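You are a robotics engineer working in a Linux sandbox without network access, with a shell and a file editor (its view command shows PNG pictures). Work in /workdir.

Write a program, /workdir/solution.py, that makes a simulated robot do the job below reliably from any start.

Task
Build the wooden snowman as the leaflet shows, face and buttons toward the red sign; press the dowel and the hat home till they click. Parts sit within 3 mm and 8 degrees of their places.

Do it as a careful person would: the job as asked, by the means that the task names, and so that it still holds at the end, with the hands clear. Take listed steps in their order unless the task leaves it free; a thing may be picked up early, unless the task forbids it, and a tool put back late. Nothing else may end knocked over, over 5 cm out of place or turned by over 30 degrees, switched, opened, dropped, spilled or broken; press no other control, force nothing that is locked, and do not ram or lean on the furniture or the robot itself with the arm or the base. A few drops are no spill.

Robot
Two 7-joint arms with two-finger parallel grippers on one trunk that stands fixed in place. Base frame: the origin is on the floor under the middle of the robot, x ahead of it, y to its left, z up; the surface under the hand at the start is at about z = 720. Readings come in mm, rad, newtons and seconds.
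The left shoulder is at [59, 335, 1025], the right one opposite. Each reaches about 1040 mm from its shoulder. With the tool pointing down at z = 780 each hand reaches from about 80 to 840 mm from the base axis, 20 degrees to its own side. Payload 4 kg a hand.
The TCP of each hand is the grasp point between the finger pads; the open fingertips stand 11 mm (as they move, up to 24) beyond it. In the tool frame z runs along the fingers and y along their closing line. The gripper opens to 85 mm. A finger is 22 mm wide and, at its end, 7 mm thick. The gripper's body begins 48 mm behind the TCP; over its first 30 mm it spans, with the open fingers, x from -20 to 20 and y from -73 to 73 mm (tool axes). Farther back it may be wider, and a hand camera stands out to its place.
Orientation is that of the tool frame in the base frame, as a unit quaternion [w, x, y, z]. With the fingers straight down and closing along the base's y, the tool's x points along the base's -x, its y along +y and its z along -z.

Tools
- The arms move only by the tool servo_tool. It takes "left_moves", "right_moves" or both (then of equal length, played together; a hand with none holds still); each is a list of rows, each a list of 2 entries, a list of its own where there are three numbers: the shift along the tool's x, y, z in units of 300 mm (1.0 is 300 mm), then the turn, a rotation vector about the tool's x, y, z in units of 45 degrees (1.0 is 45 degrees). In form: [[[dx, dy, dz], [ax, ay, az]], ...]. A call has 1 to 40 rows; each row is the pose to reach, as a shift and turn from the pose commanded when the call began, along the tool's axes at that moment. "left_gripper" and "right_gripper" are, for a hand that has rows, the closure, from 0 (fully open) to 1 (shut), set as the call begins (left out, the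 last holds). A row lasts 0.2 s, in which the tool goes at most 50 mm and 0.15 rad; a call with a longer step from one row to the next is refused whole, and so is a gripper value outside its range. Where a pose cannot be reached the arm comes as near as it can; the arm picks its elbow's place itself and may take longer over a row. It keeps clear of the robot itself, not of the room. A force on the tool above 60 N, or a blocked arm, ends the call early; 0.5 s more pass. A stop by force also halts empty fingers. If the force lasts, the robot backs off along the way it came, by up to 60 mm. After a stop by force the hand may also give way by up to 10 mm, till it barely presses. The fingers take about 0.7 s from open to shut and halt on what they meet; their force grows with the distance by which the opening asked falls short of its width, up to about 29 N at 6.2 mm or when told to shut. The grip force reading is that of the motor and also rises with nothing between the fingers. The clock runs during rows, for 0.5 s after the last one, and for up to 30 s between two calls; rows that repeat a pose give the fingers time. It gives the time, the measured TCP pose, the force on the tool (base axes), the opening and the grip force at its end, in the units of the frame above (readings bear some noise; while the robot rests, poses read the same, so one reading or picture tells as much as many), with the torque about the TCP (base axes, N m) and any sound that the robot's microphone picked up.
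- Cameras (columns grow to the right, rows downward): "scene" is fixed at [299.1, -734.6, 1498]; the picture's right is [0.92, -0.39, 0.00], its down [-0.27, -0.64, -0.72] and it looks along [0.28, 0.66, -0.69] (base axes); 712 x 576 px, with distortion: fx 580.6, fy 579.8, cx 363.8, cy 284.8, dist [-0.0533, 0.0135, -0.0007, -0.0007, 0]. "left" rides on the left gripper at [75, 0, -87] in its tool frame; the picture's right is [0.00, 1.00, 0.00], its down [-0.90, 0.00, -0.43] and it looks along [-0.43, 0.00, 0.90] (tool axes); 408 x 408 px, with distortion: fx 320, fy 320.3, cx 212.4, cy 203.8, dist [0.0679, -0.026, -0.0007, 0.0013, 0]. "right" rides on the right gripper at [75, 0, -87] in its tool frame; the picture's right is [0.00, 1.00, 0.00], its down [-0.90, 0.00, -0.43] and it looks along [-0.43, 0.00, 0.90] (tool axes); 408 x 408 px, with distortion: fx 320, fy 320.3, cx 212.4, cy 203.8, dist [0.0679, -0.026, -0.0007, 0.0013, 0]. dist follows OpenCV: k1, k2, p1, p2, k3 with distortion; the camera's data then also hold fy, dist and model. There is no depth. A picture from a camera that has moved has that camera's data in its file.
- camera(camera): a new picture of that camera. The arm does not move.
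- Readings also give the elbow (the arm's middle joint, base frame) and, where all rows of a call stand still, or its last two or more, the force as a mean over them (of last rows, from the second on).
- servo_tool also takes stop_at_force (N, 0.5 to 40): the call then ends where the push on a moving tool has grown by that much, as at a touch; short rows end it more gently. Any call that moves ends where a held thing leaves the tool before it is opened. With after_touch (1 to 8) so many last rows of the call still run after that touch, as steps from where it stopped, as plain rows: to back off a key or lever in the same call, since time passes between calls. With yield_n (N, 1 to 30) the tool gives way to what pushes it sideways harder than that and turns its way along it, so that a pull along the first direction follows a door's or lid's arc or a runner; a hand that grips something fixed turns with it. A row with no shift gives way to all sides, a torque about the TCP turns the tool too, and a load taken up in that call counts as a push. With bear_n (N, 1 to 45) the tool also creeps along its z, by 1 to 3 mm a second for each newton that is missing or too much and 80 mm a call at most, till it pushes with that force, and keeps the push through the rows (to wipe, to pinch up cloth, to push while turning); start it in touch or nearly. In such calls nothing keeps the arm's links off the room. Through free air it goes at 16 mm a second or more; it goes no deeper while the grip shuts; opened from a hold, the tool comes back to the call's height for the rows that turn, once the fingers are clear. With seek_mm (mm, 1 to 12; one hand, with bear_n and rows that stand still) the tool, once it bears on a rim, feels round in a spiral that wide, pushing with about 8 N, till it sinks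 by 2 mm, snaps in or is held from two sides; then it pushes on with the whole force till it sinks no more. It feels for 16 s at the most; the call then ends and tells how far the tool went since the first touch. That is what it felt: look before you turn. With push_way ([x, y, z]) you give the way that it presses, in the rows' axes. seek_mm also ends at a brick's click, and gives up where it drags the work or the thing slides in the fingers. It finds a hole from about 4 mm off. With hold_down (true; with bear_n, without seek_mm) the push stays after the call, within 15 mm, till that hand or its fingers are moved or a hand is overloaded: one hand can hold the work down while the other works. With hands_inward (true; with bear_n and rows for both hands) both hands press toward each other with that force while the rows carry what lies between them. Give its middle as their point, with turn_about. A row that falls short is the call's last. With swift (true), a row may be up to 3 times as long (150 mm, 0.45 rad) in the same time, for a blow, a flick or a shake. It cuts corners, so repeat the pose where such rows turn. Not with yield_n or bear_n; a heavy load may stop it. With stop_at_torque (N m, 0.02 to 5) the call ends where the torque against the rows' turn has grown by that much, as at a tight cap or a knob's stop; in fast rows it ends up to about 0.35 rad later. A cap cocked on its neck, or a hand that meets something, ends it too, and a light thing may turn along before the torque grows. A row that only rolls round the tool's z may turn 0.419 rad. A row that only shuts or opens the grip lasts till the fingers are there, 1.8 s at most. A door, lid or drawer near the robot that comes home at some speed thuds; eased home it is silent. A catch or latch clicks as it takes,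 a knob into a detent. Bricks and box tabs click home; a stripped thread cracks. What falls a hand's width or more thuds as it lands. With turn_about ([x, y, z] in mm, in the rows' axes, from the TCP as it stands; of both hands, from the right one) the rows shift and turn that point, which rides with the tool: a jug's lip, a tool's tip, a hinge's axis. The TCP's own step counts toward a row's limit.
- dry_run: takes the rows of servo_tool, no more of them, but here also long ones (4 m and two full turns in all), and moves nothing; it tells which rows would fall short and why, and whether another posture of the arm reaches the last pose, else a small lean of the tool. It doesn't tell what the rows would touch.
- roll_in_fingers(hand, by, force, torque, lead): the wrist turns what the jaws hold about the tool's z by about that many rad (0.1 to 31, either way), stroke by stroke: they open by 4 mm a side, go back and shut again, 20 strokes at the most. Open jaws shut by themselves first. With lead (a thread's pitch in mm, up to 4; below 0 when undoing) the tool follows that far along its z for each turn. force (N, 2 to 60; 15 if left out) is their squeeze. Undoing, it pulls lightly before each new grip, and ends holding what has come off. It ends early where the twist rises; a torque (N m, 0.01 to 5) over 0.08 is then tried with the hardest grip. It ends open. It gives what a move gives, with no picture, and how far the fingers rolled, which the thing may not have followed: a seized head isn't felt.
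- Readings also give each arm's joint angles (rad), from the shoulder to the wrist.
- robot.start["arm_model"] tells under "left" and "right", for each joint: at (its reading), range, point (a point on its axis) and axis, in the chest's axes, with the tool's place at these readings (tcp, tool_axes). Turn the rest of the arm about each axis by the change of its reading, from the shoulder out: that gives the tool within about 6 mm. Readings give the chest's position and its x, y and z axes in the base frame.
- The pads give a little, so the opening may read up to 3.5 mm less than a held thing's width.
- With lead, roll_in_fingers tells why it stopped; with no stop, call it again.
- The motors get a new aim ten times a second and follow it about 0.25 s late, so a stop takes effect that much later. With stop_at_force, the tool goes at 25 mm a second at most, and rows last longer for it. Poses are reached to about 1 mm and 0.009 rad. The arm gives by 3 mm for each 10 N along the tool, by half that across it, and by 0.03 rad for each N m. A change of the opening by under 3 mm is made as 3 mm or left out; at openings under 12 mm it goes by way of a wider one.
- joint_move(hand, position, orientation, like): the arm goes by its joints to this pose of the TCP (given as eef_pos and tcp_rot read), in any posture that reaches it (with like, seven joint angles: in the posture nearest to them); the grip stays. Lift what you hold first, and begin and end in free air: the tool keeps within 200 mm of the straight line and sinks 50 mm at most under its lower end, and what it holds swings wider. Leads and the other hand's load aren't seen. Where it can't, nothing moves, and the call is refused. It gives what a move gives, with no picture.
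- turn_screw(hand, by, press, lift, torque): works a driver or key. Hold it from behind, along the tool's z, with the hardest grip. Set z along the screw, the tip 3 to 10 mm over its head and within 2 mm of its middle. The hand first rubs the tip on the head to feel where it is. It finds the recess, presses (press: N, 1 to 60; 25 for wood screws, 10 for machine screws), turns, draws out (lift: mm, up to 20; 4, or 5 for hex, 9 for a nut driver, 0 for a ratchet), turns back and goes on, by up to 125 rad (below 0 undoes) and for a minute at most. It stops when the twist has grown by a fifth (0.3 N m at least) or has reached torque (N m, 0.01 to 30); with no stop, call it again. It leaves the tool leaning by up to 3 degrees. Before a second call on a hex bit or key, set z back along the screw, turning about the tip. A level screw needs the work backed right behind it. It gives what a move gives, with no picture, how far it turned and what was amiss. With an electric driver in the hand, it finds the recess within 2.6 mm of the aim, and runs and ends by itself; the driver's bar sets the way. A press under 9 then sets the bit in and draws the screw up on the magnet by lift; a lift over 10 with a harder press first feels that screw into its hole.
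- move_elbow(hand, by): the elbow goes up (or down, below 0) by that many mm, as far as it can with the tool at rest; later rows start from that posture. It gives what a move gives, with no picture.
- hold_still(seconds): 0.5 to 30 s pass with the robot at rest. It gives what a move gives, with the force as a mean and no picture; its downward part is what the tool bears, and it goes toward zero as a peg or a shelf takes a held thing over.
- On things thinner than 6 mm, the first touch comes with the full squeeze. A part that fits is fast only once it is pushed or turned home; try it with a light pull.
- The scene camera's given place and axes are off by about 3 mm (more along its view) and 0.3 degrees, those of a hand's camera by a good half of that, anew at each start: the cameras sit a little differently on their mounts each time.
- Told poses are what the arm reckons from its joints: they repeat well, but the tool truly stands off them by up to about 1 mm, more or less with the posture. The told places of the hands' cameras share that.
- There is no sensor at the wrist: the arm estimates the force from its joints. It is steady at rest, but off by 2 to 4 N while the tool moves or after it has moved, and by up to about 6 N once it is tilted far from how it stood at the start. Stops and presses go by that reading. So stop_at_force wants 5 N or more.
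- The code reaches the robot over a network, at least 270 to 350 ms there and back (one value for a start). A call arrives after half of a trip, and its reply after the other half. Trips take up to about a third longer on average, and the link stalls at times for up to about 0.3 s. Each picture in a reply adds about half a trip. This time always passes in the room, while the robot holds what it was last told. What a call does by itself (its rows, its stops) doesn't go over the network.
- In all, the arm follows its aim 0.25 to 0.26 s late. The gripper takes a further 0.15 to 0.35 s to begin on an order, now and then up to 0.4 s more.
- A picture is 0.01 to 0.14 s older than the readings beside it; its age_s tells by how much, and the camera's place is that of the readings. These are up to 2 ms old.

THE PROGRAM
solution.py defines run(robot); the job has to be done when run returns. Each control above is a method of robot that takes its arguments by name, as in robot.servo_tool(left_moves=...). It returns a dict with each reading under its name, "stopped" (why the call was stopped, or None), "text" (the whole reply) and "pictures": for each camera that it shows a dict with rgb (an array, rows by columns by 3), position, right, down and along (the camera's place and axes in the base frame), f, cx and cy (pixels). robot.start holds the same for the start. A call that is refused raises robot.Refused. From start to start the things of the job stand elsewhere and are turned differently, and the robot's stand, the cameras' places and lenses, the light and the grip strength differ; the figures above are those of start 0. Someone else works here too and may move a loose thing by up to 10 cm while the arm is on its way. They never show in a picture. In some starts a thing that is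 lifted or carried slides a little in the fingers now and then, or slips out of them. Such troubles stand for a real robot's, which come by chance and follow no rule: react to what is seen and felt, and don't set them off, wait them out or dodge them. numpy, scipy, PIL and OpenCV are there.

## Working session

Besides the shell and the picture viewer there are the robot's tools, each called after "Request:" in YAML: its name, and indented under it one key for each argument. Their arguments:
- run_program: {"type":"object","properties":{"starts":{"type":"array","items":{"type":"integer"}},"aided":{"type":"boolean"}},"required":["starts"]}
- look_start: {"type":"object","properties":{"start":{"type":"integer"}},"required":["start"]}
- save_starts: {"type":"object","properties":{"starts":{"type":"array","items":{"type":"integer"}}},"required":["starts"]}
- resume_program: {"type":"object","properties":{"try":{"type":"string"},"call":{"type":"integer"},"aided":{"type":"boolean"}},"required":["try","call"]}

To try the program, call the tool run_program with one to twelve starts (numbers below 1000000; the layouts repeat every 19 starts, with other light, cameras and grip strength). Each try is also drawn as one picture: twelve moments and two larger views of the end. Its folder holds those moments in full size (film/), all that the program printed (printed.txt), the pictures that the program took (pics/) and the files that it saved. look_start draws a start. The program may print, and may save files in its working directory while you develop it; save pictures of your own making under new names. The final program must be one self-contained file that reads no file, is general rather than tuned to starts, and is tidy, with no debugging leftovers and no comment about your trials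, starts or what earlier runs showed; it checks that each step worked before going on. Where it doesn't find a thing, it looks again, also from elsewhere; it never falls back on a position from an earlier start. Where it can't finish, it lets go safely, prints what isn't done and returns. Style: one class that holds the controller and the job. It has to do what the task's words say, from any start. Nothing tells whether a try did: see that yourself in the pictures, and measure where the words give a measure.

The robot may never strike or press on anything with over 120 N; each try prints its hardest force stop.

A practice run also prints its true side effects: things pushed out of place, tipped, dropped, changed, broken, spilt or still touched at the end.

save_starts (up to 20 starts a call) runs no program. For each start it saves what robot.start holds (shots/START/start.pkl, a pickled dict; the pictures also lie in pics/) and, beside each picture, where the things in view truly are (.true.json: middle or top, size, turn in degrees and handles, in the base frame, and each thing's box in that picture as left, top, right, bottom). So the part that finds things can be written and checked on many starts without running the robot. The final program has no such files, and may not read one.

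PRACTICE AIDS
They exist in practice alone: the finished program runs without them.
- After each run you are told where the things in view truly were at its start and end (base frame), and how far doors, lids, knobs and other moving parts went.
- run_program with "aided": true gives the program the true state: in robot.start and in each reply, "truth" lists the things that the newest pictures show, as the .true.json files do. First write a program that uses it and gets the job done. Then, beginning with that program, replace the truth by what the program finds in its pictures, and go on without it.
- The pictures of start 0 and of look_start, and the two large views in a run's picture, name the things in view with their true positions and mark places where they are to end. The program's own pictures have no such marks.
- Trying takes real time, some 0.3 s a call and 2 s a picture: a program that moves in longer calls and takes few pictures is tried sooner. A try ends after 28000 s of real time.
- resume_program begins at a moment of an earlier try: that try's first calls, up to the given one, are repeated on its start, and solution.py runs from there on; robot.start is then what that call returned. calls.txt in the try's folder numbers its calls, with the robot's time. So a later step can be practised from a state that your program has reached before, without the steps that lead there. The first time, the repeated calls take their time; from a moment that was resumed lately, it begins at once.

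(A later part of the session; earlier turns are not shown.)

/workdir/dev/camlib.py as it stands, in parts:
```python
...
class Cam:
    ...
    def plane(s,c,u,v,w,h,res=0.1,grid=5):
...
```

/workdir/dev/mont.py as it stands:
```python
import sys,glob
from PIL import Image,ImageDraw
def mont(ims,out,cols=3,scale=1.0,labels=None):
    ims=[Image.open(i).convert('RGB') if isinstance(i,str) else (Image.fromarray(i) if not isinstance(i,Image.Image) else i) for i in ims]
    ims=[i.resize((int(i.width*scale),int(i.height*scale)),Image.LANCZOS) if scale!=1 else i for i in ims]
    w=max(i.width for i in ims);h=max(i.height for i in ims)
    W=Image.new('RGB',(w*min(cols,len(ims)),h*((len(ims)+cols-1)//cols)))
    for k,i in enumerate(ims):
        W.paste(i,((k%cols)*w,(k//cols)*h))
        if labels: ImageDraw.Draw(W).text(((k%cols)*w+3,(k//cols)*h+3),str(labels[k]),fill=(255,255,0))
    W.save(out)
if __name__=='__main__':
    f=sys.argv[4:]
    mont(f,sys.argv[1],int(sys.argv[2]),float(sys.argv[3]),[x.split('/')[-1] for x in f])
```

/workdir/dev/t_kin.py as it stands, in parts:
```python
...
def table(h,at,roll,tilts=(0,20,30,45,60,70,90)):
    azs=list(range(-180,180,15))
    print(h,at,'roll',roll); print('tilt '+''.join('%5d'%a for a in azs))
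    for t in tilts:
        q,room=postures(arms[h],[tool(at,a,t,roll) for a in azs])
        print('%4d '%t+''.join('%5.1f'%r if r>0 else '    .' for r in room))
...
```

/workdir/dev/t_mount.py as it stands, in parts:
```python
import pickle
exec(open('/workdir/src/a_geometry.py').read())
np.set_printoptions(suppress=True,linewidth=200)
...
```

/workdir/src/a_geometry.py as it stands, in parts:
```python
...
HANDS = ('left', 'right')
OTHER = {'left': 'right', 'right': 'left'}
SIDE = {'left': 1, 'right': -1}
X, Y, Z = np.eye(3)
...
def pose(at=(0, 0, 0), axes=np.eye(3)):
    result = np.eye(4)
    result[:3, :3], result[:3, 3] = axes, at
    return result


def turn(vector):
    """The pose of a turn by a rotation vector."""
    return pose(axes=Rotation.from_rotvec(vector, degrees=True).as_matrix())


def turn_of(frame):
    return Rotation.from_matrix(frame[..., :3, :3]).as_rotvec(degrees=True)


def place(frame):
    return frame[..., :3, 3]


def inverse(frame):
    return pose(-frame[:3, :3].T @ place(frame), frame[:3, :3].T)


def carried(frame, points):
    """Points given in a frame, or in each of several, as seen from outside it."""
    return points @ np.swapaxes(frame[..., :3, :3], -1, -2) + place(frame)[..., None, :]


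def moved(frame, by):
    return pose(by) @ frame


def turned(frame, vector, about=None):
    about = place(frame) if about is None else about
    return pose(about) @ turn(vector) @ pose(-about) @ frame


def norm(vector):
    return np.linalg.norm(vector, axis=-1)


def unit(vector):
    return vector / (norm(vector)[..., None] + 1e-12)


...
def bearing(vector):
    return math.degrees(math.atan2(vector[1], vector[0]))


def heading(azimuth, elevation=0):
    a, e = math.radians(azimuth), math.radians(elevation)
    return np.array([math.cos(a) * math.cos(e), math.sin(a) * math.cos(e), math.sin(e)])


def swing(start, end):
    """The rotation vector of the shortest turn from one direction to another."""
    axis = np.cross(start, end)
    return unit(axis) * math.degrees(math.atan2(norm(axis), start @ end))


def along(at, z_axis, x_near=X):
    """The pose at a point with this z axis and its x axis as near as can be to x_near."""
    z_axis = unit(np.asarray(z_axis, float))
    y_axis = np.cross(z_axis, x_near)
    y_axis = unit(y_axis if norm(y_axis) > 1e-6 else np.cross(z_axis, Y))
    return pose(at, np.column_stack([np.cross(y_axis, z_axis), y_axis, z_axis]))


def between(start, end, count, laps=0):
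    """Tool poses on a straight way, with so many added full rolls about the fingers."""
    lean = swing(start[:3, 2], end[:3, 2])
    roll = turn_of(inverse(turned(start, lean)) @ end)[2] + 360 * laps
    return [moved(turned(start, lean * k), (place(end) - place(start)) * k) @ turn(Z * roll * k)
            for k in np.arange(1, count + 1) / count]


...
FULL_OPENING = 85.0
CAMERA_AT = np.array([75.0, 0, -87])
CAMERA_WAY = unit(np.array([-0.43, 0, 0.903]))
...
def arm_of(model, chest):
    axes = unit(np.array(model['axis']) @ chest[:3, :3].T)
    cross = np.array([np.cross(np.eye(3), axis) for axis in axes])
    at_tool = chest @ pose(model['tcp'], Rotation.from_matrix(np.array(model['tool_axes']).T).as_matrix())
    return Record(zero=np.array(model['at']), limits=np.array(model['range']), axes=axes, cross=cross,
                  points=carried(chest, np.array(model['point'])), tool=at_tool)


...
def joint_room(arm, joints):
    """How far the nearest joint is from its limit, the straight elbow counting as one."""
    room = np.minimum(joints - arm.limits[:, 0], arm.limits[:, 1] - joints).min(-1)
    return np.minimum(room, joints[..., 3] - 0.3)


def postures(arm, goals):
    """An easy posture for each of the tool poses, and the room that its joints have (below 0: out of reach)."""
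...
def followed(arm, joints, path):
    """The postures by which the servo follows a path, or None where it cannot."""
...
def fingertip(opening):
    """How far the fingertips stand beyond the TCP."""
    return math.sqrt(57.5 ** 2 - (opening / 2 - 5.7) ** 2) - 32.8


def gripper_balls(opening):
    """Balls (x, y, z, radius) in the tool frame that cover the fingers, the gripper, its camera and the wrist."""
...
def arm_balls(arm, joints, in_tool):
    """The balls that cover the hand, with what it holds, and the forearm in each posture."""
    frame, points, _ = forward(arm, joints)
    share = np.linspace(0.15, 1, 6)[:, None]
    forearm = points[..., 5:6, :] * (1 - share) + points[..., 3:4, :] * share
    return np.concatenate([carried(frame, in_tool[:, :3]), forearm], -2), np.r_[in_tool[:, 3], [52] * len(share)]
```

```bash
cd /workdir && cat > src/b_parts.py <<'EOF'


# ---------------------------------------------------------------- the kit's parts

RING = np.array([heading(a) for a in np.arange(0, 360, 7.5)])
DOWEL_LENGTH, DOWEL_RADIUS, DOWEL_SUNK = 156.0, 4.85, 14.0
STAND_HEIGHT, STAND_RADIUS, BOARD_HEIGHT = 20.0, 52.0, 6.0
ARM_ELEVATION, NOSE_ELEVATION = 25.0, 0.0


def lathe(*profile):
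    """Points of a convex body of revolution with these (z, radius) rings."""
    return np.concatenate([RING * radius + Z * z for z, radius in profile])


def rod(radius, start, end, chamfer):
    return lathe((start, radius - chamfer), (start + chamfer, radius), (end - chamfer, radius),
                 (end, radius - chamfer))


def box(frame, *half):
    return carried(frame, np.array(list(itertools.product((-1, 1), repeat=3))) * half)


def mark(at, normal, radius):
    """A round dark place on a surface: a hole or a dot of paint."""
    return Record(frame=along(at, normal), radius=radius)


def dot(ball_radius, azimuth, elevation, radius):
    way = heading(azimuth, elevation)
    return mark(way * math.sqrt(ball_radius ** 2 - radius ** 2), way, radius)


def bore(half, radius):
    return [mark(Z * half, Z, radius), mark(-Z * half, -Z, radius)]


def ball(radius, half, dots):
    rings = [(z, math.sqrt(radius ** 2 - z ** 2)) for z in half * np.sin(np.linspace(-1, 1, 17)) / math.sin(1)]
    return Record(colour='white', radius=radius, half=half, solids=[lathe(*rings)],
                  marks=bore(half, 5.65) + [dot(radius, *spot) for spot in dots])


def twig():
    branches = [carried(along(Z * 19, (0, side * 10.5, 8)), rod(1.9, 0, 13.2, 0.4)) for side in (1, -1)]
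    return Record(colour='brown', radius=3.25, half=32.0, solids=[rod(3.25, -32.3, 31.3, 0.8)] + branches, marks=[])


TAILS = -155.0
PARTS = {
    'stand': Record(colour='wood', radius=STAND_RADIUS, half=STAND_HEIGHT / 2, marks=[mark(Z * 0, Z, 5.2)],
                    solids=[lathe((-STAND_HEIGHT, STAND_RADIUS), (0, STAND_RADIUS))]),
    'sign': Record(colour='red', solids=[box(pose((44, 0, 7)), 1.5, 24, 7)], marks=[]),
    'dowel': Record(colour='wood', radius=DOWEL_RADIUS, half=DOWEL_LENGTH / 2, marks=[],
                    solids=[rod(DOWEL_RADIUS, -DOWEL_LENGTH / 2, DOWEL_LENGTH / 2, 1)]),
    'large ball': ball(28.0, 23.0, []),
    'buttoned ball': ball(23.0, 19.0, [(90, ARM_ELEVATION, 3.7), (-90, ARM_ELEVATION, 3.7),
                                       (0, 24, 2.5), (0, 0, 2.5), (0, -24, 2.5)]),
    'scarf': Record(colour='red', radius=20.0, half=4.0, marks=bore(4, 5.5),
                    solids=[lathe(*[(4 * math.sin(a), 20 * math.cos(a)) for a in np.linspace(-1.3, 1.3, 11)])]
                    + [box(turn(Z * (TAILS + a)) @ pose(X * 22), 8, 3.5, 2) for a in (13, -13)]),
    'head': ball(19.0, 16.0, [(0, NOSE_ELEVATION, 3.5), (24, 25, 2.0), (-24, 25, 2.0), (37, -20, 1.3),
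                              (-37, -20, 1.3), (19, -32, 1.3), (-19, -32, 1.3), (0, -35, 1.3)]),
    'brim': Record(colour='dark', radius=23.0, half=2.5, marks=bore(2.5, 6), solids=[rod(23, -2.5, 2.5, 0.5)]),
    'crown': Record(colour='dark', radius=14.7, half=13.0, marks=[], solids=[rod(14.7, -13, 13, 0.8)]),
    'nose': Record(colour='orange', radius=5.5, half=20.0, marks=[],
                   solids=[lathe((-8.3, 5.5), (4.5, 5.5), (20.5, 1.5)), rod(3.2, -19.4, -7, 0.8)]),
    'left twig': twig(),
    'right twig': twig(),
}
EOF
cat > src/c_vision.py <<'EOF'


# ---------------------------------------------------------------- seeing

MOUNT = pose(CAMERA_AT, np.column_stack([Y, np.cross(CAMERA_WAY, Y), CAMERA_WAY]))
BOARD_BLUE = np.array([66.0, 102.0, 152.0])


def project(view, points):
    local = (points - place(view.camera)) @ view.camera[:3, :3]
    x, y = np.moveaxis(local[..., :2] / np.maximum(local[..., 2:], 1), -1, 0)
    k1, k2, p1, p2, k3 = view.dist
    r = np.minimum(x * x + y * y, 2)
    radial = 1 + r * (k1 + r * (k2 + r * k3))
    bent = np.stack([x * radial + 2 * p1 * x * y + p2 * (r + 2 * x * x),
                     y * radial + p1 * (r + 2 * y * y) + 2 * p2 * x * y], -1)
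    return bent * view.focal + view.centre


def rays(view, pixels):
    ideal = (np.asarray(pixels, float).reshape(-1, 1, 2) - view.centre) / view.focal
    flat = cv2.undistortPoints(ideal, np.eye(3), view.dist).reshape(-1, 2)
    return unit(np.column_stack([flat, np.ones(len(flat))]) @ view.camera[:3, :3].T)


def on_level(view, pixels, height):
    """Where the rays through some pixels meet a level plane."""
    ways, eye = rays(view, pixels), place(view.camera)
    return eye + ways * ((height - eye[2]) / np.minimum(ways[:, 2:], -1e-3))


def sample(image, pixels):
    pixels = pixels.astype(np.float32)
    grid = pixels if pixels.ndim == 3 else pixels[:, None]
    values = cv2.remap(image, grid, None, cv2.INTER_LINEAR)
    return values if pixels.ndim == 3 else values[:, 0]


def cover(view, solids, grow):
    """Marks as hidden what these solids hide in a view."""
    for solid in solids:
        if ((solid - place(view.camera)) @ view.camera[:3, 2]).min() > 5:
            hull = cv2.convexHull(project(view, solid).round().astype(np.int32))
            cv2.fillConvexPoly(view.free, hull, 0)
            cv2.polylines(view.free, [hull], True, 0, 2 * grow)


def finger_solids(opening):
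    tip, half = fingertip(opening), opening / 2
    return [solid for side in (1, -1) for solid in (
        box(pose((0, side * (half + 3.7), tip - 19)), 11.2, 3.9, 19.2),
        box(pose((0, side * (half + 14), tip - 48)), 14, 14, 16))]


def make_view(picture, hand, at_tool, mount, opening, gains):
    view = Record(hand=hand, tool=at_tool, camera=at_tool @ mount, dist=np.array(picture['dist'], float),
                  focal=np.array([picture['f'], picture['fy']]), centre=np.array([picture['cx'], picture['cy']]),
                  image=(picture['rgb'] * gains).astype(np.float32))
    view.free = np.pad(np.ones(np.array(view.image.shape[:2]) - 6, np.float32), 3)
    cover(view, [carried(at_tool, solid) for solid in finger_solids(opening)], 4)
    return view


def outline(part, frame, view):
    """Points of a part that lie on its outline or on a mark's rim in a view, with their normals there."""
    points, normals, kinds = [], [], []
    hulls = []
    for solid in part.solids:
        pixels = project(view, carried(frame, solid)).astype(np.float32)
        order = cv2.convexHull(pixels, returnPoints=False)[:, 0]
        hulls.append((solid[np.r_[order, order[0]]], pixels[np.r_[order, order[0]]]))
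    for corners, pixels in hulls:
        run = np.r_[0, np.cumsum(norm(np.diff(pixels, axis=0)) + 1e-6)]
        stops = np.arange(0, run[-1], max(2.0, run[-1] / 240))
        edge = np.searchsorted(run, stops, 'right') - 1
        share = ((stops - run[edge]) / np.diff(run)[edge])[:, None]
        way = pixels[edge + 1] - pixels[edge]
        there = pixels[edge] + way * share
        keep = np.ones(len(stops), bool)
        for _, other in hulls:
            if other is not pixels:
                keep &= [cv2.pointPolygonTest(other, (float(u), float(v)), True) < -1.5 for u, v in there]
        points.append((corners[edge] * (1 - share) + corners[edge + 1] * share)[keep])
        normals.append(unit(way[:, ::-1] * [1, -1])[keep])
        kinds.append(np.zeros(keep.sum()))
    for spot in part.marks:
        where = frame @ spot.frame
        if where[:3, 2] @ unit(place(view.camera) - place(where)) > 0.3:
            rim = carried(spot.frame, RING[::max(1, round(5 / spot.radius))] * spot.radius)
            pixels = project(view, carried(frame, rim))
            way = np.roll(pixels, 1, 0) - np.roll(pixels, -1, 0)
            points.append(rim)
            normals.append(unit(way[:, ::-1] * [1, -1]))
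            kinds.append(np.ones(len(rim)))
    return np.concatenate(points), np.concatenate(normals), np.concatenate(kinds) > 0


def edges(part, frame, view, reach):
    """The picture's edges within some pixels of the part's outline."""
    points, normals, is_mark = outline(part, frame, view)
    pixels = project(view, carried(frame, points))
    seen = sample(view.free, pixels) > 0.99
    points, normals, is_mark, pixels = points[seen], normals[seen], is_mark[seen], pixels[seen]
    if not len(points):
        return Record(view=view, points=points, normals=normals, is_mark=is_mark, pixels=pixels, tried=0)
    steps = np.arange(-reach - 1.5, reach + 1.6, 0.5)
    lines = pixels[:, None] + normals[:, None] * steps[:, None]
    sideways = normals[:, None, ::-1] * [0.8, -0.8]
    colours = sum(sample(view.image, lines + sideways * k) for k in (-1, 0, 1)) / 3
    change = colours[:, 4:] - colours[:, :-4]
    strength = np.where(is_mark[:, None], np.maximum(change.sum(-1), 0) / math.sqrt(3), norm(change))
    offsets = steps[2:-2]
    peaks = (strength[:, 1:-1] >= strength[:, :-2]) & (strength[:, 1:-1] > strength[:, 2:])
    merit = peaks * np.sqrt(strength[:, 1:-1]) * np.exp(-0.5 * (offsets[1:-1] / reach) ** 2)
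    best, rows = merit.argmax(1) + 1, np.arange(len(points))
    before, top, after = (strength[rows, best + k] for k in (-1, 0, 1))
    offset = offsets[best] + 0.25 * (after - before) / np.maximum(2 * top - before - after, 1e-3)
    good = (merit.max(1) > 0) & (top > 9)
    return Record(view=view, points=points[good], normals=normals[good], is_mark=is_mark[good],
                  pixels=(pixels + normals * offset[:, None])[good], tried=len(points))


def misses(found, frame):
    """By how many pixels the edges lie outside the outline of a part at this pose."""
    return ((found.pixels - project(found.view, carried(frame, found.points))) * found.normals).sum(-1)


def nudged(frame, change, axes):
    return moved(turned(frame, axes @ change[3:6]), axes @ change[:3])


def solve(residuals, spread, start, scale):
    """Robust least squares; each unknown is expected at zero within its spread."""
    values = np.array(start, float)
    free = np.flatnonzero(spread)
    for _ in range(3):
        now = residuals(values)
        slopes = np.column_stack([(residuals(values + 0.01 * np.eye(len(values))[i]) - now) / 0.01 for i in free])
        weighted = slopes.T / (1 + (now / scale) ** 2) ** 2
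        prior = 1 / spread[free] ** 2
        values[free] -= np.linalg.solve(weighted @ slopes + np.diag(prior), weighted @ now + prior * values[free])
    return values


def fit(part, frame, views, spread, axes=np.eye(3), reaches=(7, 4, 2.5, 1.5)):
    """The pose near a guess at which a part's outline meets the edges, and the share of the outline that does.

    spread tells how far the guess may be off: three shifts and three turns, along the given axes."""
    spread, change = np.r_[spread, 0.4, 0.6], np.zeros(8)
    for reach in reaches:
        found = [edges(part, nudged(frame, change, axes), view, reach) for view in views]
        if sum(len(f.points) for f in found) < 12:
            return frame, 0.0

        def residuals(values):
            trial = nudged(frame, values, axes)
            return np.concatenate([misses(f, trial) - np.where(f.is_mark, values[7], values[6]) for f in found])
        change = solve(residuals, spread, change, reach * 0.7)
    return nudged(frame, change, axes), (abs(residuals(change)) < 1).sum() / sum(f.tried for f in found)
EOF
cat > dev/lib.py <<'EOF'
import pickle,glob,sys,time,json
for _f in sorted(glob.glob('/workdir/src/[a-d]_*.py')): exec(compile(open(_f).read(),_f,'exec'))
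sys.path.insert(0,'/workdir/dev')
from mont import mont
np.set_printoptions(suppress=True,linewidth=200,precision=2)
def tl(r,h): return pose(r[h+'_eef_pos'],Rotation.from_quat(r[h+'_tcp_rot'],scalar_first=True).as_matrix())
def oldviews(run):
    return {t:make_view(r['pictures'][c],c,tl(r,c),MOUNT,r[c+'_gripper_width'],np.ones(3)) for t,c,r in pickle.load(open(glob.glob(f'/workdir/runs/{run}*')[0]+'/log.pkl','rb')) if c!='scene'}
def overlay(view,items,size=380,zoom=None,showfree=False):
    """items: (part,frame)"""
    P=[project(view,carried(T,outline(p,T,view)[0])) for p,T in items]
    A=np.concatenate(P); H,W=view.free.shape; A=A[(A>0).all(1)&(A<W).all(1)]
    if not len(A): A=np.array([[0,0],[W,H]])
    c=(A.min(0)+A.max(0))/2; z=zoom or size/(np.ptp(A,axis=0).max()+24)
    M=np.array([[z,0,size/2-z*c[0]],[0,z,size/2-z*c[1]]])
    src=view.image*(1 if not showfree else (0.6+0.4*view.free[...,None]))
    im=cv2.warpAffine(np.clip(src,0,255).astype(np.uint8),M,(size,size),flags=cv2.INTER_CUBIC)
    for p in P:
        for u in p@M[:,:2].T+M[:,2]: cv2.circle(im,tuple(int(x) for x in (u*16).round()),14,(0,255,0),-1,cv2.LINE_AA,4)
    return im
EOF
cat > dev/t_fit.py <<'EOF'
exec(open('/workdir/dev/lib.py').read())
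V={**{'3'+k:v for k,v in oldviews('003').items()},**oldviews('007')}
def up(at,yaw): return pose(at)@turn(Z*yaw)
cases=[('buttoned ball',up((582,-268,745),85),['bb_a','bb_c','bb_d','bb_e']),('head',up((505,144,742),118),['head_a','head_b','head_c']),
('crown',up((599,-403,739),0),['crown','3crown']),('brim',up((655,-285,737.5),0),['brim','3brim']),('stand',up((595,-65,746),180),['stand2','3stand']),('sign',up((595,-65,746),180),['stand2','stand']),
('nose',along((535,205,742),-X,Z),['nose_a','nose_c','3nose']),('left twig',along((525,-397,742),-Y,Z),['3twig','3twig2']),('scarf',up((468,360,730),14),['scarf_a','3scarf','3scarf2']),('large ball',up((694,38,749),0),['large'])]
ims=[];lab=[]
for n,T,tags in cases:
    for t in tags:
        t0=time.time(); F,s=fit(PARTS[n],T,[V[t]],np.array([4,4,4,0,0,6.]),reaches=(12,7,4,2.5,1.5))
        print(n,t,place(F)-place(T),turn_of(F@inverse(T)),round(s,2),round(time.time()-t0,2))
        ims.append(overlay(V[t],[(PARTS[n],F)],300)); lab.append(t)
mont(ims,'/workdir/v/a.png',6,1,lab)
EOF
python dev/t_fit.py
```

```text
Traceback (most recent call last):
  File "/workdir/dev/t_fit.py", line 2, in <module>
    V={**{'3'+k:v for k,v in oldviews('003').items()},**oldviews('007')}
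                             ~~~~~~~~^^^^^^^
  File "<string>", line 8, in oldviews
  File "<string>", line 6, in tl
KeyError: 'right_eef_pos'
```

View /workdir/v/a.png

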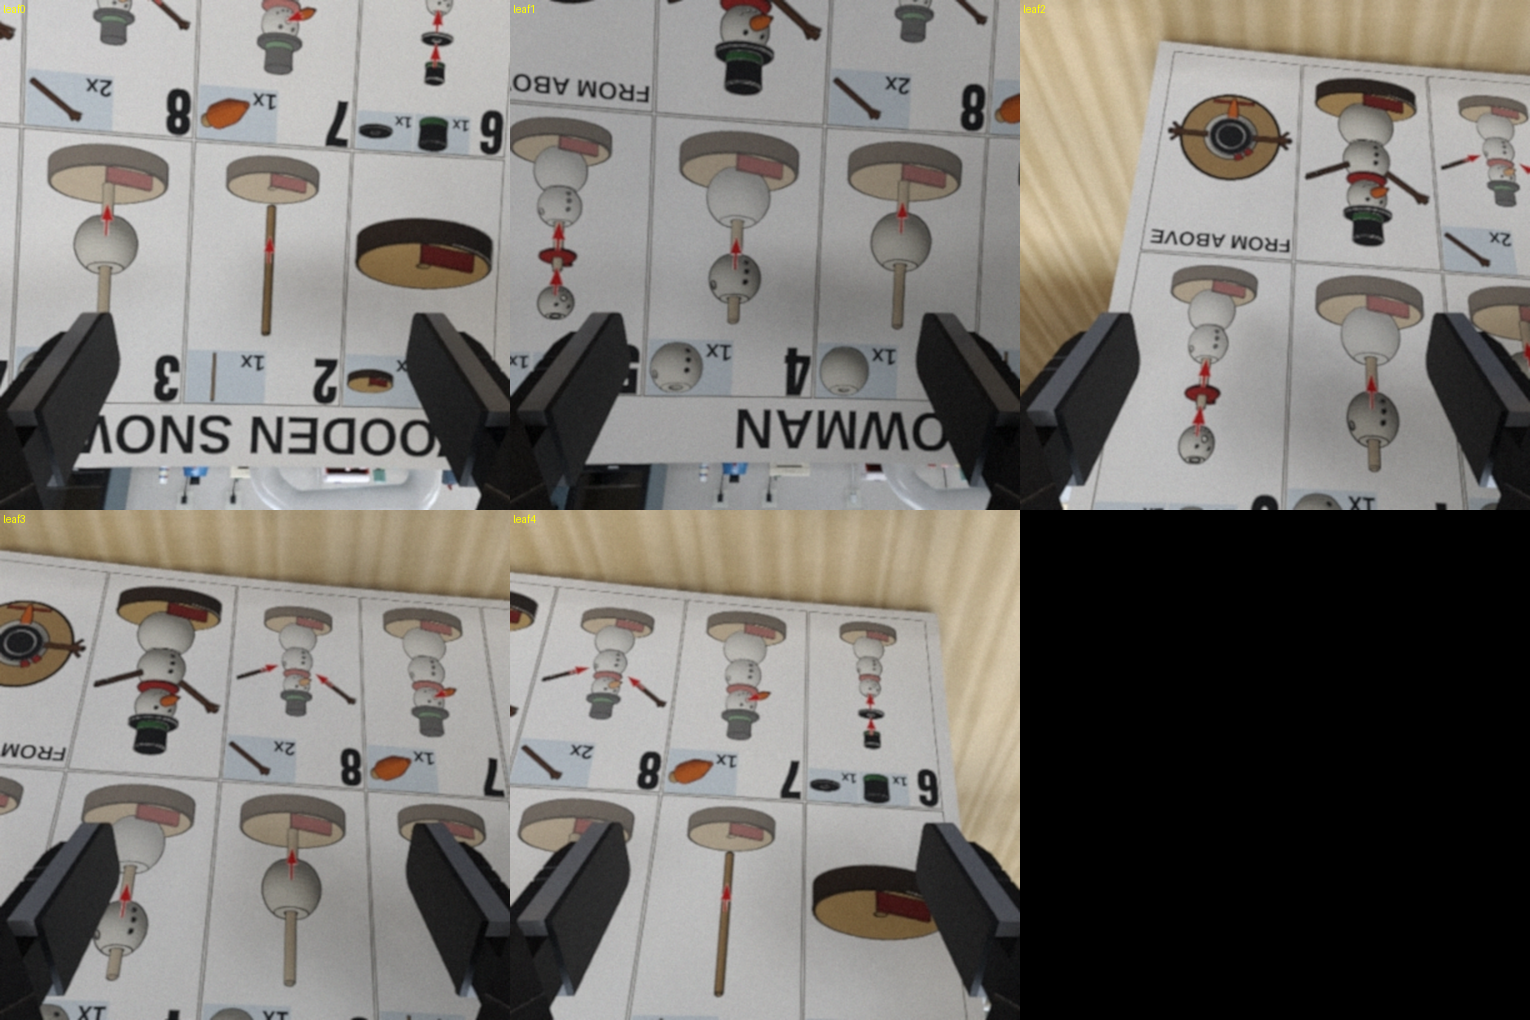

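```bash
cd /workdir && python - <<'EOF'
s=open('dev/lib.py').read()
s=s.replace("def tl(r,h): return pose(","def campose(p): return pose(p['position'],Rotation.from_matrix(np.column_stack([p['right'],p['down'],p['along']])).as_matrix())\ndef tl(r,h): return campose(r['pictures'][h])@inverse(MOUNT) if h+'_eef_pos' not in r else pose(").replace("r[c+'_gripper_width']","r.get(c+'_gripper_width',85)")
open('dev/lib.py','w').write(s)
EOF
python dev/t_fit.py && echo ok
```

```text
buttoned ball bb_a [-2.15 -2.48 -0.93] [0.   0.   0.26] 0.93 0.02
buttoned ball bb_c [-3.13 -0.06 -0.36] [0.   0.   0.13] 0.91 0.02
buttoned ball bb_d [-1.89  0.99 -0.19] [0.   0.   0.18] 0.92 0.02
buttoned ball bb_e [ 1.83 -0.28  2.78] [0.   0.   1.03] 0.99 0.02
head head_a [ 0.55 -5.01 -1.96] [0.   0.   0.07] 0.91 0.02
head head_b [ 2.26 -4.   -3.49] [ 0.    0.   -0.83] 0.97 0.02
head head_c [-0.16 -3.67 -4.26] [ 0.  0. -0.] 1.0 0.02
crown crown [15.23 -1.66 -7.26] [0.   0.   0.69] 0.53 0.01
crown 3crown [ 8.5  -4.16 -6.14] [0.   0.   2.91] 0.33 0.01
brim brim [ 3.69  4.1  -4.86] [ 0.    0.   -0.47] 0.48 0.01
brim 3brim [ 2.16 -0.59 -5.33] [ 0.    0.   -0.77] 0.67 0.02
stand stand2 [ 2.21 -0.56 -1.9 ] [0.   0.   2.43] 0.95 0.02
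stand 3stand [-1.45 -1.17 -3.  ] [0.   0.   0.13] 0.98 0.02
sign stand2 [ -0.45  -0.46 -12.69] [ 0.    0.   -0.14] 0.91 0.01
sign stand [ 8.64 -2.94 -5.85] [0.   0.   0.01] 0.81 0.01
nose nose_a [-1.05 -2.9  -0.85] [0.   0.   0.15] 0.95 0.01
nose nose_c [ 0.76  0.01 -0.75] [ 0.    0.   -0.16] 1.0 0.01
nose 3nose [ 0.99  1.23 -1.01] [0.   0.   0.34] 0.88 0.01
left twig 3twig [-2.5  -1.32  2.06] [ 0.    0.   -0.04] 0.88 0.02
left twig 3twig2 [-3.93 -0.9  -0.19] [ 0.    0.   -0.18] 0.93 0.01
scarf scarf_a [ 5.71 -0.12 -1.33] [ 0.    0.   -7.48] 0.75 0.02
scarf 3scarf [ 3.66  2.83 -2.26] [ 0.    0.   -4.17] 0.77 0.02
scarf 3scarf2 [ 5.66  3.11 -2.18] [0.   0.   1.76] 0.63 0.02
large ball large [-0.09 -0.5  -2.38] [0.   0.   0.57] 1.0 0.01
ok
```

View /workdir/v/a.png

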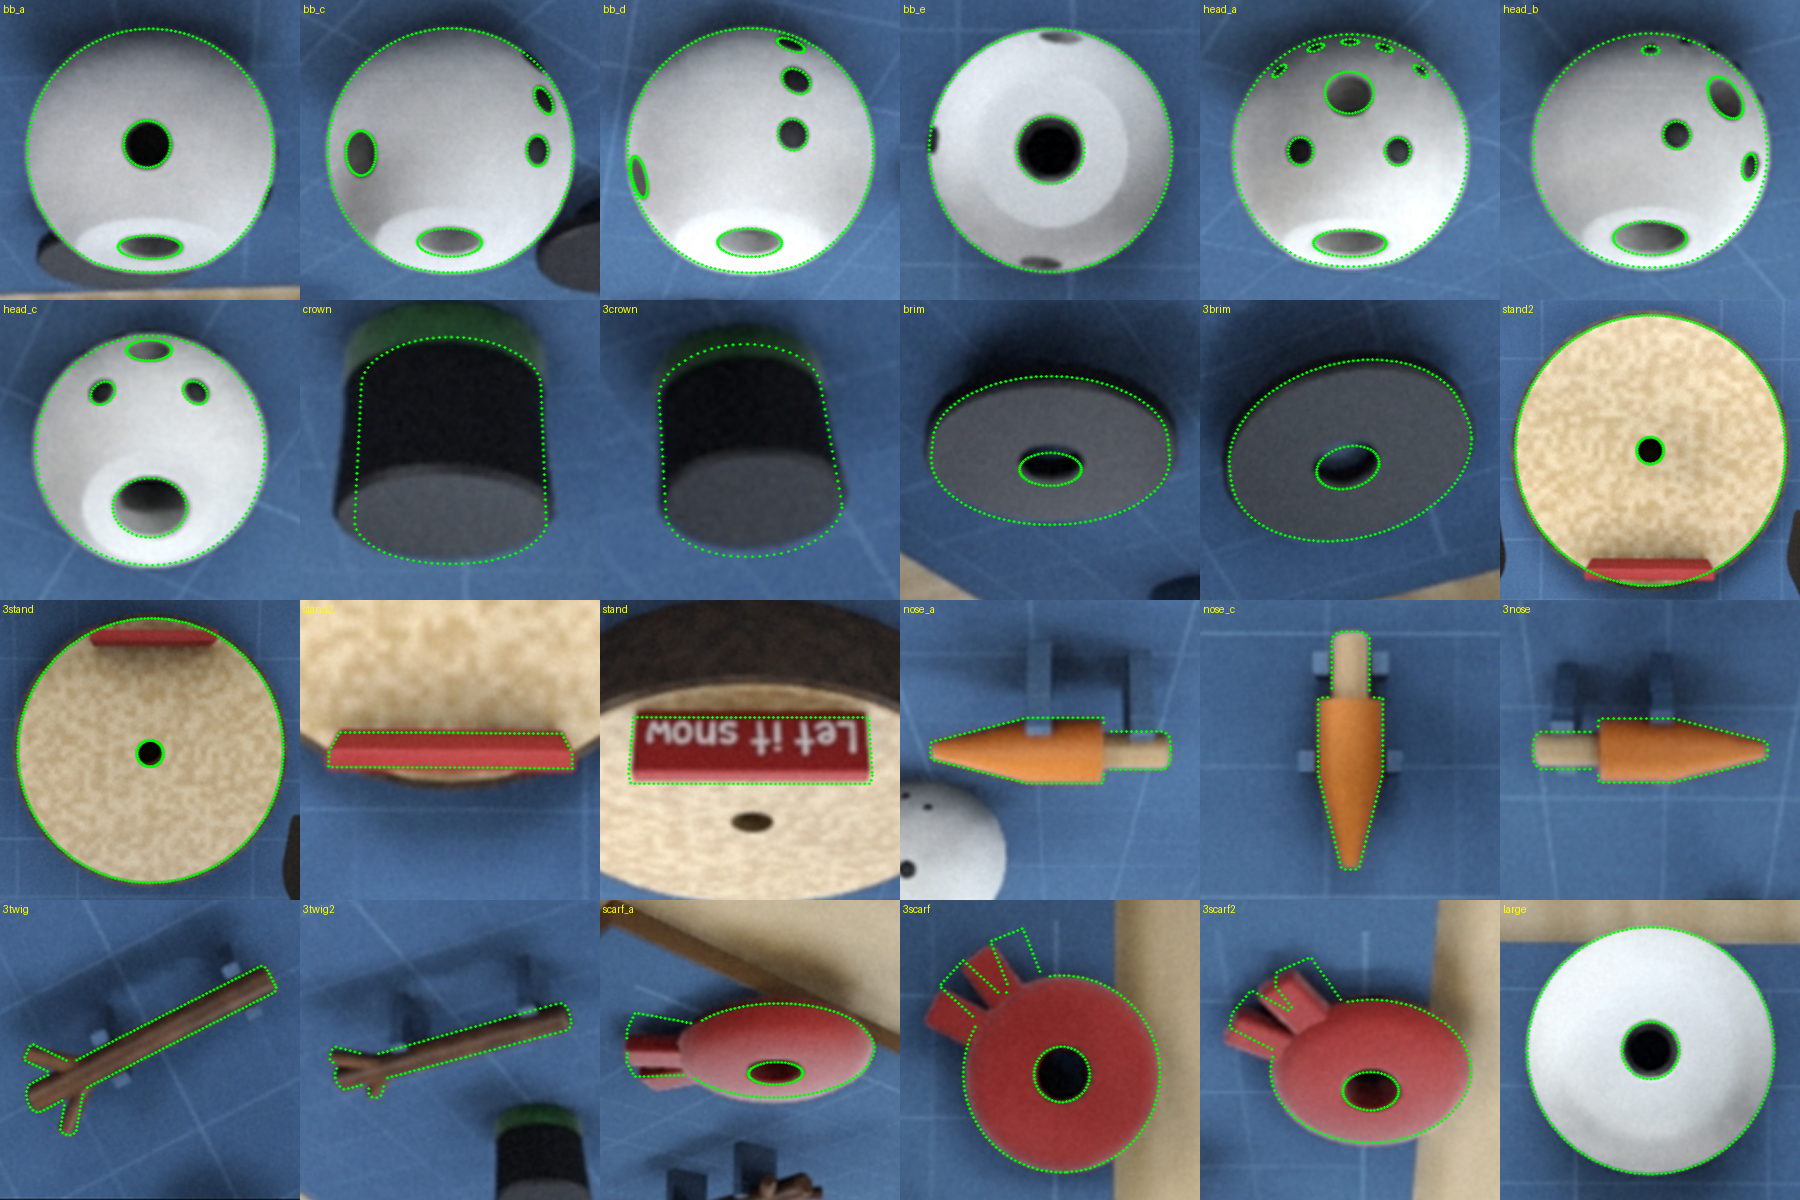

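```bash
cd /workdir && cat > src/e_motion.py <<'EOF'


# ---------------------------------------------------------------- the robot and its job

TABLE = 720.0
BOARD = TABLE + BOARD_HEIGHT
HIGH = 970.0
LEAFLET_SLANT = 26.0


class SnowmanBuilder:
    """Controls both arms and builds the snowman step by step, checking each step by eye or by feel."""

    def __init__(self, robot):
        self.robot = robot
        self.readings = dict(robot.start)
        chest = pose(robot.start['chest position'], np.array(robot.start['chest axes']).T)
        self.arms = {hand: arm_of(robot.start['arm_model'][hand], chest) for hand in HANDS}
        self.aim = {hand: self.tool(hand) for hand in HANDS}
        self.mount = {hand: MOUNT for hand in HANDS}
        self.gains = {hand: None for hand in HANDS}
        self.held = {hand: None for hand in HANDS}
        self.where = {}
        self.rests = []
        self.leaflet = None
        self.built = []
        self.clicked = False

    # ------------------------------------------------------------ readings

    def tool(self, hand):
        rotation = Rotation.from_quat(np.roll(self.readings[hand + '_tcp_rot'], -1))
        return pose(self.readings[hand + '_eef_pos'], rotation.as_matrix())

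    def joints(self, hand):
        return np.array(self.readings[hand + '_joint angles'])

    def opening(self, hand):
        return min(self.readings[hand + '_gripper_width'], FULL_OPENING)

    def force(self, hand):
        return np.array(self.readings[hand + '_ft_force'])

    def note(self, reply):
        self.readings.update(reply)
        self.clicked |= any(line.startswith('heard') and ('snap' in line or 'click' in line)
                            for line in reply['text'].splitlines())

    def picture(self, hand):
        picture = self.robot.camera(camera=hand)['pictures'][hand]
        gains = balance(picture['rgb'])
        if gains is not None:
            self.gains[hand] = gains
        return make_view(picture, hand, self.tool(hand), self.mount[hand], self.opening(hand),
                         np.ones(3) if self.gains[hand] is None else self.gains[hand])

    # ------------------------------------------------------------ room to move

    def gaps(self, points, ignore=(), where=None):
        """How far each point is from the nearest known thing on the table."""
        gap = np.full(points.shape[:-1], 1e3)
        things = [(PARTS[name], frame) for name, frame in {**self.where, **(where or {})}.items() if name not in ignore]
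        for part, frame in things + ([] if 'rests' in ignore else self.rests):
            gap = np.minimum(gap, distance_from(part, frame, points))
        if self.leaflet is not None:
            ahead, aside, up = np.moveaxis((points - place(self.leaflet)) @ self.leaflet[:3, :3], -1, 0)
            gap = np.minimum(gap, np.hypot(np.maximum(-ahead, 0), np.maximum(np.maximum(abs(aside) - 230, up - 330), 0)))
        return gap

    def hand_balls(self, hand, opening=None):
        balls = gripper_balls(self.opening(hand) if opening is None else opening)
        if self.held[hand] is None:
            return balls
        return np.vstack([balls, balls_of(PARTS[self.held[hand].name], self.held[hand].grip)])

    def clearance(self, hand, joints, opening=None, ignore=(), where=None):
        """The least gap in each posture between an arm and the things, the table or the other arm."""
        points, radii = arm_balls(self.arms[hand], joints, self.hand_balls(hand, opening))
        gap = self.gaps(points, ignore, where) - radii
        gap = np.minimum(gap, points[..., 2] - radii - np.where(radii < 4, TABLE - 3, BOARD))
        if 'other arm' not in ignore:
            other = OTHER[hand]
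            others, sizes = arm_balls(self.arms[other], self.joints(other), self.hand_balls(other))
            gap = np.minimum(gap, (norm(points[..., None, :] - others) - sizes).min(-1) - radii - 15)
        return gap.min(-1)

    # ------------------------------------------------------------ moving

    def servo(self, hand, path, opening=None, **options):
        """Sends the tool through these poses; tells whether it was let go all the way."""
        while path:
            base = inverse(self.aim[hand])
            steps = list(itertools.takewhile(lambda step: norm(turn_of(step)) < 165, (base @ p for p in path[:40])))
            options[hand + '_moves'] = [[(place(s) / 300).tolist(), (turn_of(s) / 45).tolist()] for s in steps]
            if opening is not None:
                options[hand + '_gripper'] = float(np.clip(1 - opening / FULL_OPENING, 0, 1))
            reply = self.robot.servo_tool(**options)
            self.note(reply)
            self.aim[hand], path = path[len(steps) - 1], path[len(steps):]
            if reply['stopped'] or 'short' in reply['text']:
                self.aim[hand] = self.tool(hand)
                return False
        return True

    def move(self, hand, goal, step=20, opening=None, rest=1, **options):
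        return self.servo(hand, line(self.aim[hand], goal, step) + [goal] * rest, opening, **options)

    def set_opening(self, hand, opening):
        self.servo(hand, [self.aim[hand]] * 2, opening)

    def settle(self, hand, goal, within=0.4, step=10):
        """Moves to a pose and trims the aim until the readings show the tool there."""
        self.move(hand, goal @ inverse(self.tool(hand)) @ self.aim[hand], step, rest=2)
        for _ in range(4):
            now = self.tool(hand)
            if norm(place(goal) - place(now)) < within:
                break
            self.move(hand, moved(self.aim[hand], 0.8 * (place(goal) - place(now))), rest=2)

    def routes(self, hand, goal):
        """Ways to a pose, the lowest first; each is a list of legs (by joints or not, poses, postures)."""
        arm, start = self.arms[hand], self.aim[hand]
        step = 30 if self.held[hand] else 45
        top = max(place(start)[2], place(goal)[2])
        for height, back in ((0, 0), (top + 40, 0), (HIGH, 0), (HIGH, 120), (HIGH + 90, 120)):
            first, last = (moved(p, Z * max(0, height - place(p)[2]) + unit(arm.points[1] - place(p)) * [back, back, 0])
                           for p in (start, goal))
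            rise, sink = line(start, first, step), line(last, goal, step)
            risen = followed(arm, self.joints(hand), rise)
            if risen is None:
                continue
            for laps in (0, 1, -1):
                path = line(first, last, step, laps) + sink
                crossed = followed(arm, risen[-1], path) if len(path) < 70 else None
                if crossed is not None:
                    yield height, [(False, rise + path, np.vstack([risen, crossed]))]
            (posture,), (room,) = postures(arm, [last])
            sunk = followed(arm, posture, sink) if room > 0.03 and height >= HIGH else None
            if sunk is not None:
                yield height, [(False, rise, risen), (True, [last], np.linspace(risen[-1], posture, 30)),
                               (False, sink, sunk)]

    def go(self, hand, goal, opening=None, ignore=()):
        """Brings the tool to a pose by a way that touches nothing; tells whether it got there."""
        arm = self.arms[hand]
        (easy,), (room,) = postures(arm, [goal])
        widest = max(self.opening(hand), opening or 0)
        needed = min(12, self.clearance(hand, np.array([self.joints(hand), easy]), widest, ignore).min() - 1.5)
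        best = None
        for height, legs in self.routes(hand, goal):
            joints = np.vstack([leg[2] for leg in legs])
            if self.clearance(hand, np.vstack([joints, (joints[1:] + joints[:-1]) / 2]), widest, ignore).min() < needed:
                continue
            strain = max(0, abs(joints[-1] - easy)[:4].max() - 0.3) + 3 * max(0, min(room, 0.3) - joint_room(arm, joints[-1]))
            cost = len(joints) + 100 * strain + 15 * len(legs)
            if best is None or cost < best[0]:
                best = cost, legs
            if strain == 0 and len(joints) < 45:
                break
        if best is None:
            return False
        for by_joints, path, joints in best[1]:
            if by_joints:
                if not self.swing_over(hand, path[0], joints[-1]):
                    return False
            elif not self.servo(hand, path + [path[-1]], opening):
                return False
        return True

    def swing_over(self, hand, goal, posture):
        orientation = np.roll(Rotation.from_matrix(goal[:3, :3]).as_quat(), 1)
        try:
            reply = self.robot.joint_move(hand=hand, position=place(goal).tolist(), orientation=orientation.tolist(),
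                                          like=posture.tolist())
        except self.robot.Refused:
            return False
        self.note(reply)
        self.aim[hand] = self.tool(hand) if reply['stopped'] else goal
        return not reply['stopped']

    def park(self, hand):
        """Takes an arm out of the other one's way."""
        spot = np.array([430, SIDE[hand] * 430, HIGH + 30])
        if norm(place(self.aim[hand]) - spot) > 60:
            self.go_to_best(hand, [(tool(spot, azimuth), 0) for azimuth in range(0, 360, 30)])

    def effort(self, hand, joints, room):
        """The cost of getting into each posture and working in it."""
        return 8 * abs(joints - self.joints(hand)).sum(-1) + 200 * np.maximum(0.4 - room, 0)

    def go_to_best(self, hand, choices, opening=None, margin=12, ignore=()):
        """Goes to the best of several (pose, cost) that is in reach and clear; tells whether there was one."""
        if not choices:
            return False
        joints, room = postures(self.arms[hand], [goal for goal, _ in choices])
        costs = np.array([cost for _, cost in choices]) + self.effort(hand, joints, room)
        usable = (room > 0.12) & (self.clearance(hand, joints, opening, ignore) > margin)
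        return any(self.go(hand, choices[i][0], opening, ignore) for i in np.argsort(costs) if usable[i])
EOF
python - <<'EOF'
s=open('/workdir/src/a_geometry.py').read()
a=s.index('def between('); b=s.index('DOWN = ')
s=s[:a]+'''def line(start, end, step, laps=0):
    """Tool poses on a straight way, in steps that one row can make, with so many added rolls about the fingers."""
    lean = swing(start[:3, 2], end[:3, 2])
    roll = turn_of(inverse(turned(start, lean)) @ end)[2] + 360 * laps
    shift = place(end) - place(start)
    count = max(1, math.ceil(norm(shift) / step), math.ceil(math.hypot(norm(lean), roll) / min(8, 1 + step / 3)))
    return [moved(turned(start, lean * k), shift * k) @ turn(Z * roll * k) for k in np.arange(1, count + 1) / count]


def viewpoint(target, distance, axes, rise=8):
    """The tool pose with these axes whose camera has a point so far off, so many degrees over the picture's middle."""
    ray = turn(Y * rise)[:3, :3] @ CAMERA_WAY
    return pose(target - axes @ (CAMERA_AT + ray * distance), axes)


'''+s[b:]
open('/workdir/src/a_geometry.py','w').write(s)
s=open('/workdir/src/b_parts.py').read()
s+='''

def distance_from(part, frame, points):
    """How far points lie outside the cylinder, or the ball, that holds a part."""
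    local = (points - place(frame)) @ frame[:3, :3]
    gap = np.hypot(np.maximum(norm(local[..., :2]) - part.girth, 0), np.maximum(abs(local[..., 2]) - part.half, 0))
    return np.maximum(gap, norm(local) - part.radius) if part.colour == 'white' else gap


def balls_of(part, frame):
    """Balls (x, y, z, radius) that cover a part."""
    size = min(part.girth, part.half)
    centres = RING[::6] * (part.girth - size) if part.girth > part.half else \\
        np.outer(np.linspace(-1, 1, 9) * (part.half - size), Z)
    return np.column_stack([carried(frame, centres), np.full(len(centres), size)])
'''
s=s.replace("radius=radius, half=half, solids","radius=radius, girth=radius, half=half, solids").replace("radius=3.25, half=32.0","radius=3.25, girth=11.0, half=32.0")
s=s.replace("radius=STAND_RADIUS, half","radius=STAND_RADIUS, girth=STAND_RADIUS, half").replace("radius=DOWEL_RADIUS, half","radius=DOWEL_RADIUS, girth=DOWEL_RADIUS, half")
for r in('20.0','23.0','14.7','5.5'): s=s.replace(f"radius={r}, half",f"radius={r}, girth={r}, half")
open('/workdir/src/b_parts.py','w').write(s)
s=open('/workdir/src/c_vision.py').read()
s=s.replace("def make_view(",'''def balance(rgb):
    """Gains that give the project board its own blue, or None where too little of it shows."""
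    colours = rgb[::3, ::3].reshape(-1, 3).astype(float)
    blue = colours[(colours[:, 2] > 1.45 * colours[:, 0] + 8) & (colours[:, 1] > 1.15 * colours[:, 0])]
    if len(blue) < 0.08 * len(colours):
        return None
    return BOARD_BLUE / np.median(blue[blue.sum(1) >= np.median(blue.sum(1))], axis=0)


def make_view(''')
open('/workdir/src/c_vision.py','w').write(s)
EOF
cat > dev/hook.py <<'EOF'


# ================= DEV HOOK =================
import pickle, time, traceback, sys
np.set_printoptions(suppress=True, linewidth=200, precision=2)
class Spy:
    def __init__(s, robot):
        s._r = robot; s.start = robot.start; s.Refused = robot.Refused; s.n = 0; s.truth = robot.start.get('truth'); s.pic = None; s.calls = []
    def __getattr__(s, name):
        f = getattr(s._r, name)
        def g(**k):
            s.n += 1
            try: r = f(**k)
            except s.Refused as e:
                print('   REFUSED', name, str(e)[:200]); raise
            if 'truth' in r and name == 'camera': s.truth = r['truth']
            if name == 'camera': s.pic = r['pictures'][k['camera']]
            else:
                extra = [l for l in r['text'].split('\n') if not l.startswith(('left', 'right', 'chest', 'clock', 'stopped', 'truth'))]
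                if extra or r['stopped']: print('   CALL', s.n, name, r['stopped'], [e[:200] for e in extra])
            s.calls.append((s.n, name, {a: (len(b) if a.endswith('moves') else b) for a, b in k.items()}, {a: b for a, b in r.items() if a not in ('pictures', 'text', 'truth')}))
            return r
        return g
class Dev(SnowmanBuilder):
    def __init__(s, robot):
        s.log = []; s.tag = ''
        super().__init__(robot)
    def picture(s, hand):
        v = super().picture(hand)
        tag = s.tag or sys._getframe(1).f_code.co_name
        s.log.append(dict(tag=tag, n=s.robot.n, hand=hand, pic=s.robot.pic, tool=v.tool, mount=s.mount[hand], opening=s.opening(hand), gains=s.gains[hand], truth=s.robot.truth, where=dict(s.where), held=dict(s.held), joints=s.joints(hand), fits=[]))
        v.log = s.log[-1]
        return v
    def true(s, name):
        return [t for t in s.robot.truth if name in t['name']]
    def dump(s):
        pickle.dump(s.log, open('log.pkl', 'wb')); pickle.dump(s.robot.calls, open('calls.pkl', 'wb'))
EOF
cat > dev/x1.py <<'EOF'
def run(robot):
    b = Dev(Spy(robot))
    try:
        st = np.array(b.true('log stand')[0]['centre'], float) if b.true('log stand') else None
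        axes = tool((0,0,0), 0, 25.5, 180)[:3,:3]
        for h, y in (('left', 330), ('right', -110), ('right', -370), ('left', 90)):
            ok = b.go(h, viewpoint(np.array([590., y, BOARD]), 450, axes, 0))
            b.tag = 'survey'; b.picture(h); print(h, y, ok, b.readings['clock'], b.joints(h))
            if st is None and b.true('log stand'): st = np.array(b.true('log stand')[0]['centre'], float)
        st[2] = 746
        b.where['dowel'] = pose(st + [70, -120, 58])
        for h in HANDS:
            b.park(OTHER[h])
            az = bearing(st - b.arms[h].points[1])
            for roll, d, tilt in ((180, 240, 25), (180, 150, 25), (SIDE[h]*-70, 150, 25), (0, 150, 25), (SIDE[h]*80, 150, 25), (180, 150, 55)):
                g = viewpoint(st, d, tool((0,0,0), az, tilt, roll)[:3,:3], 0)
                q, room = postures(b.arms[h], [g])
                ok = room[0] > 0.1 and b.go(h, g)
                b.tag = 'cal'
                if ok: b.picture(h)
                print(h, roll, d, ok, room, b.readings['clock'], b.joints(h), q[0])
    finally:
        b.dump()
EOF
cat > dev/build.sh <<'EOF'
#!/bin/bash
# build.sh            -> final program ; build.sh X.py -> dev program
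cd /workdir
if [ -z "$1" ]; then cat src/*.py > solution.py; else cat $(ls src/*.py | grep -v z_run) dev/hook.py "$@" > solution.py; fi
python -c "import ast;ast.parse(open('solution.py').read())" && wc -l solution.py
EOF
chmod +x dev/build.sh; dev/build.sh dev/x1.py
```

```text
737 solution.py
```

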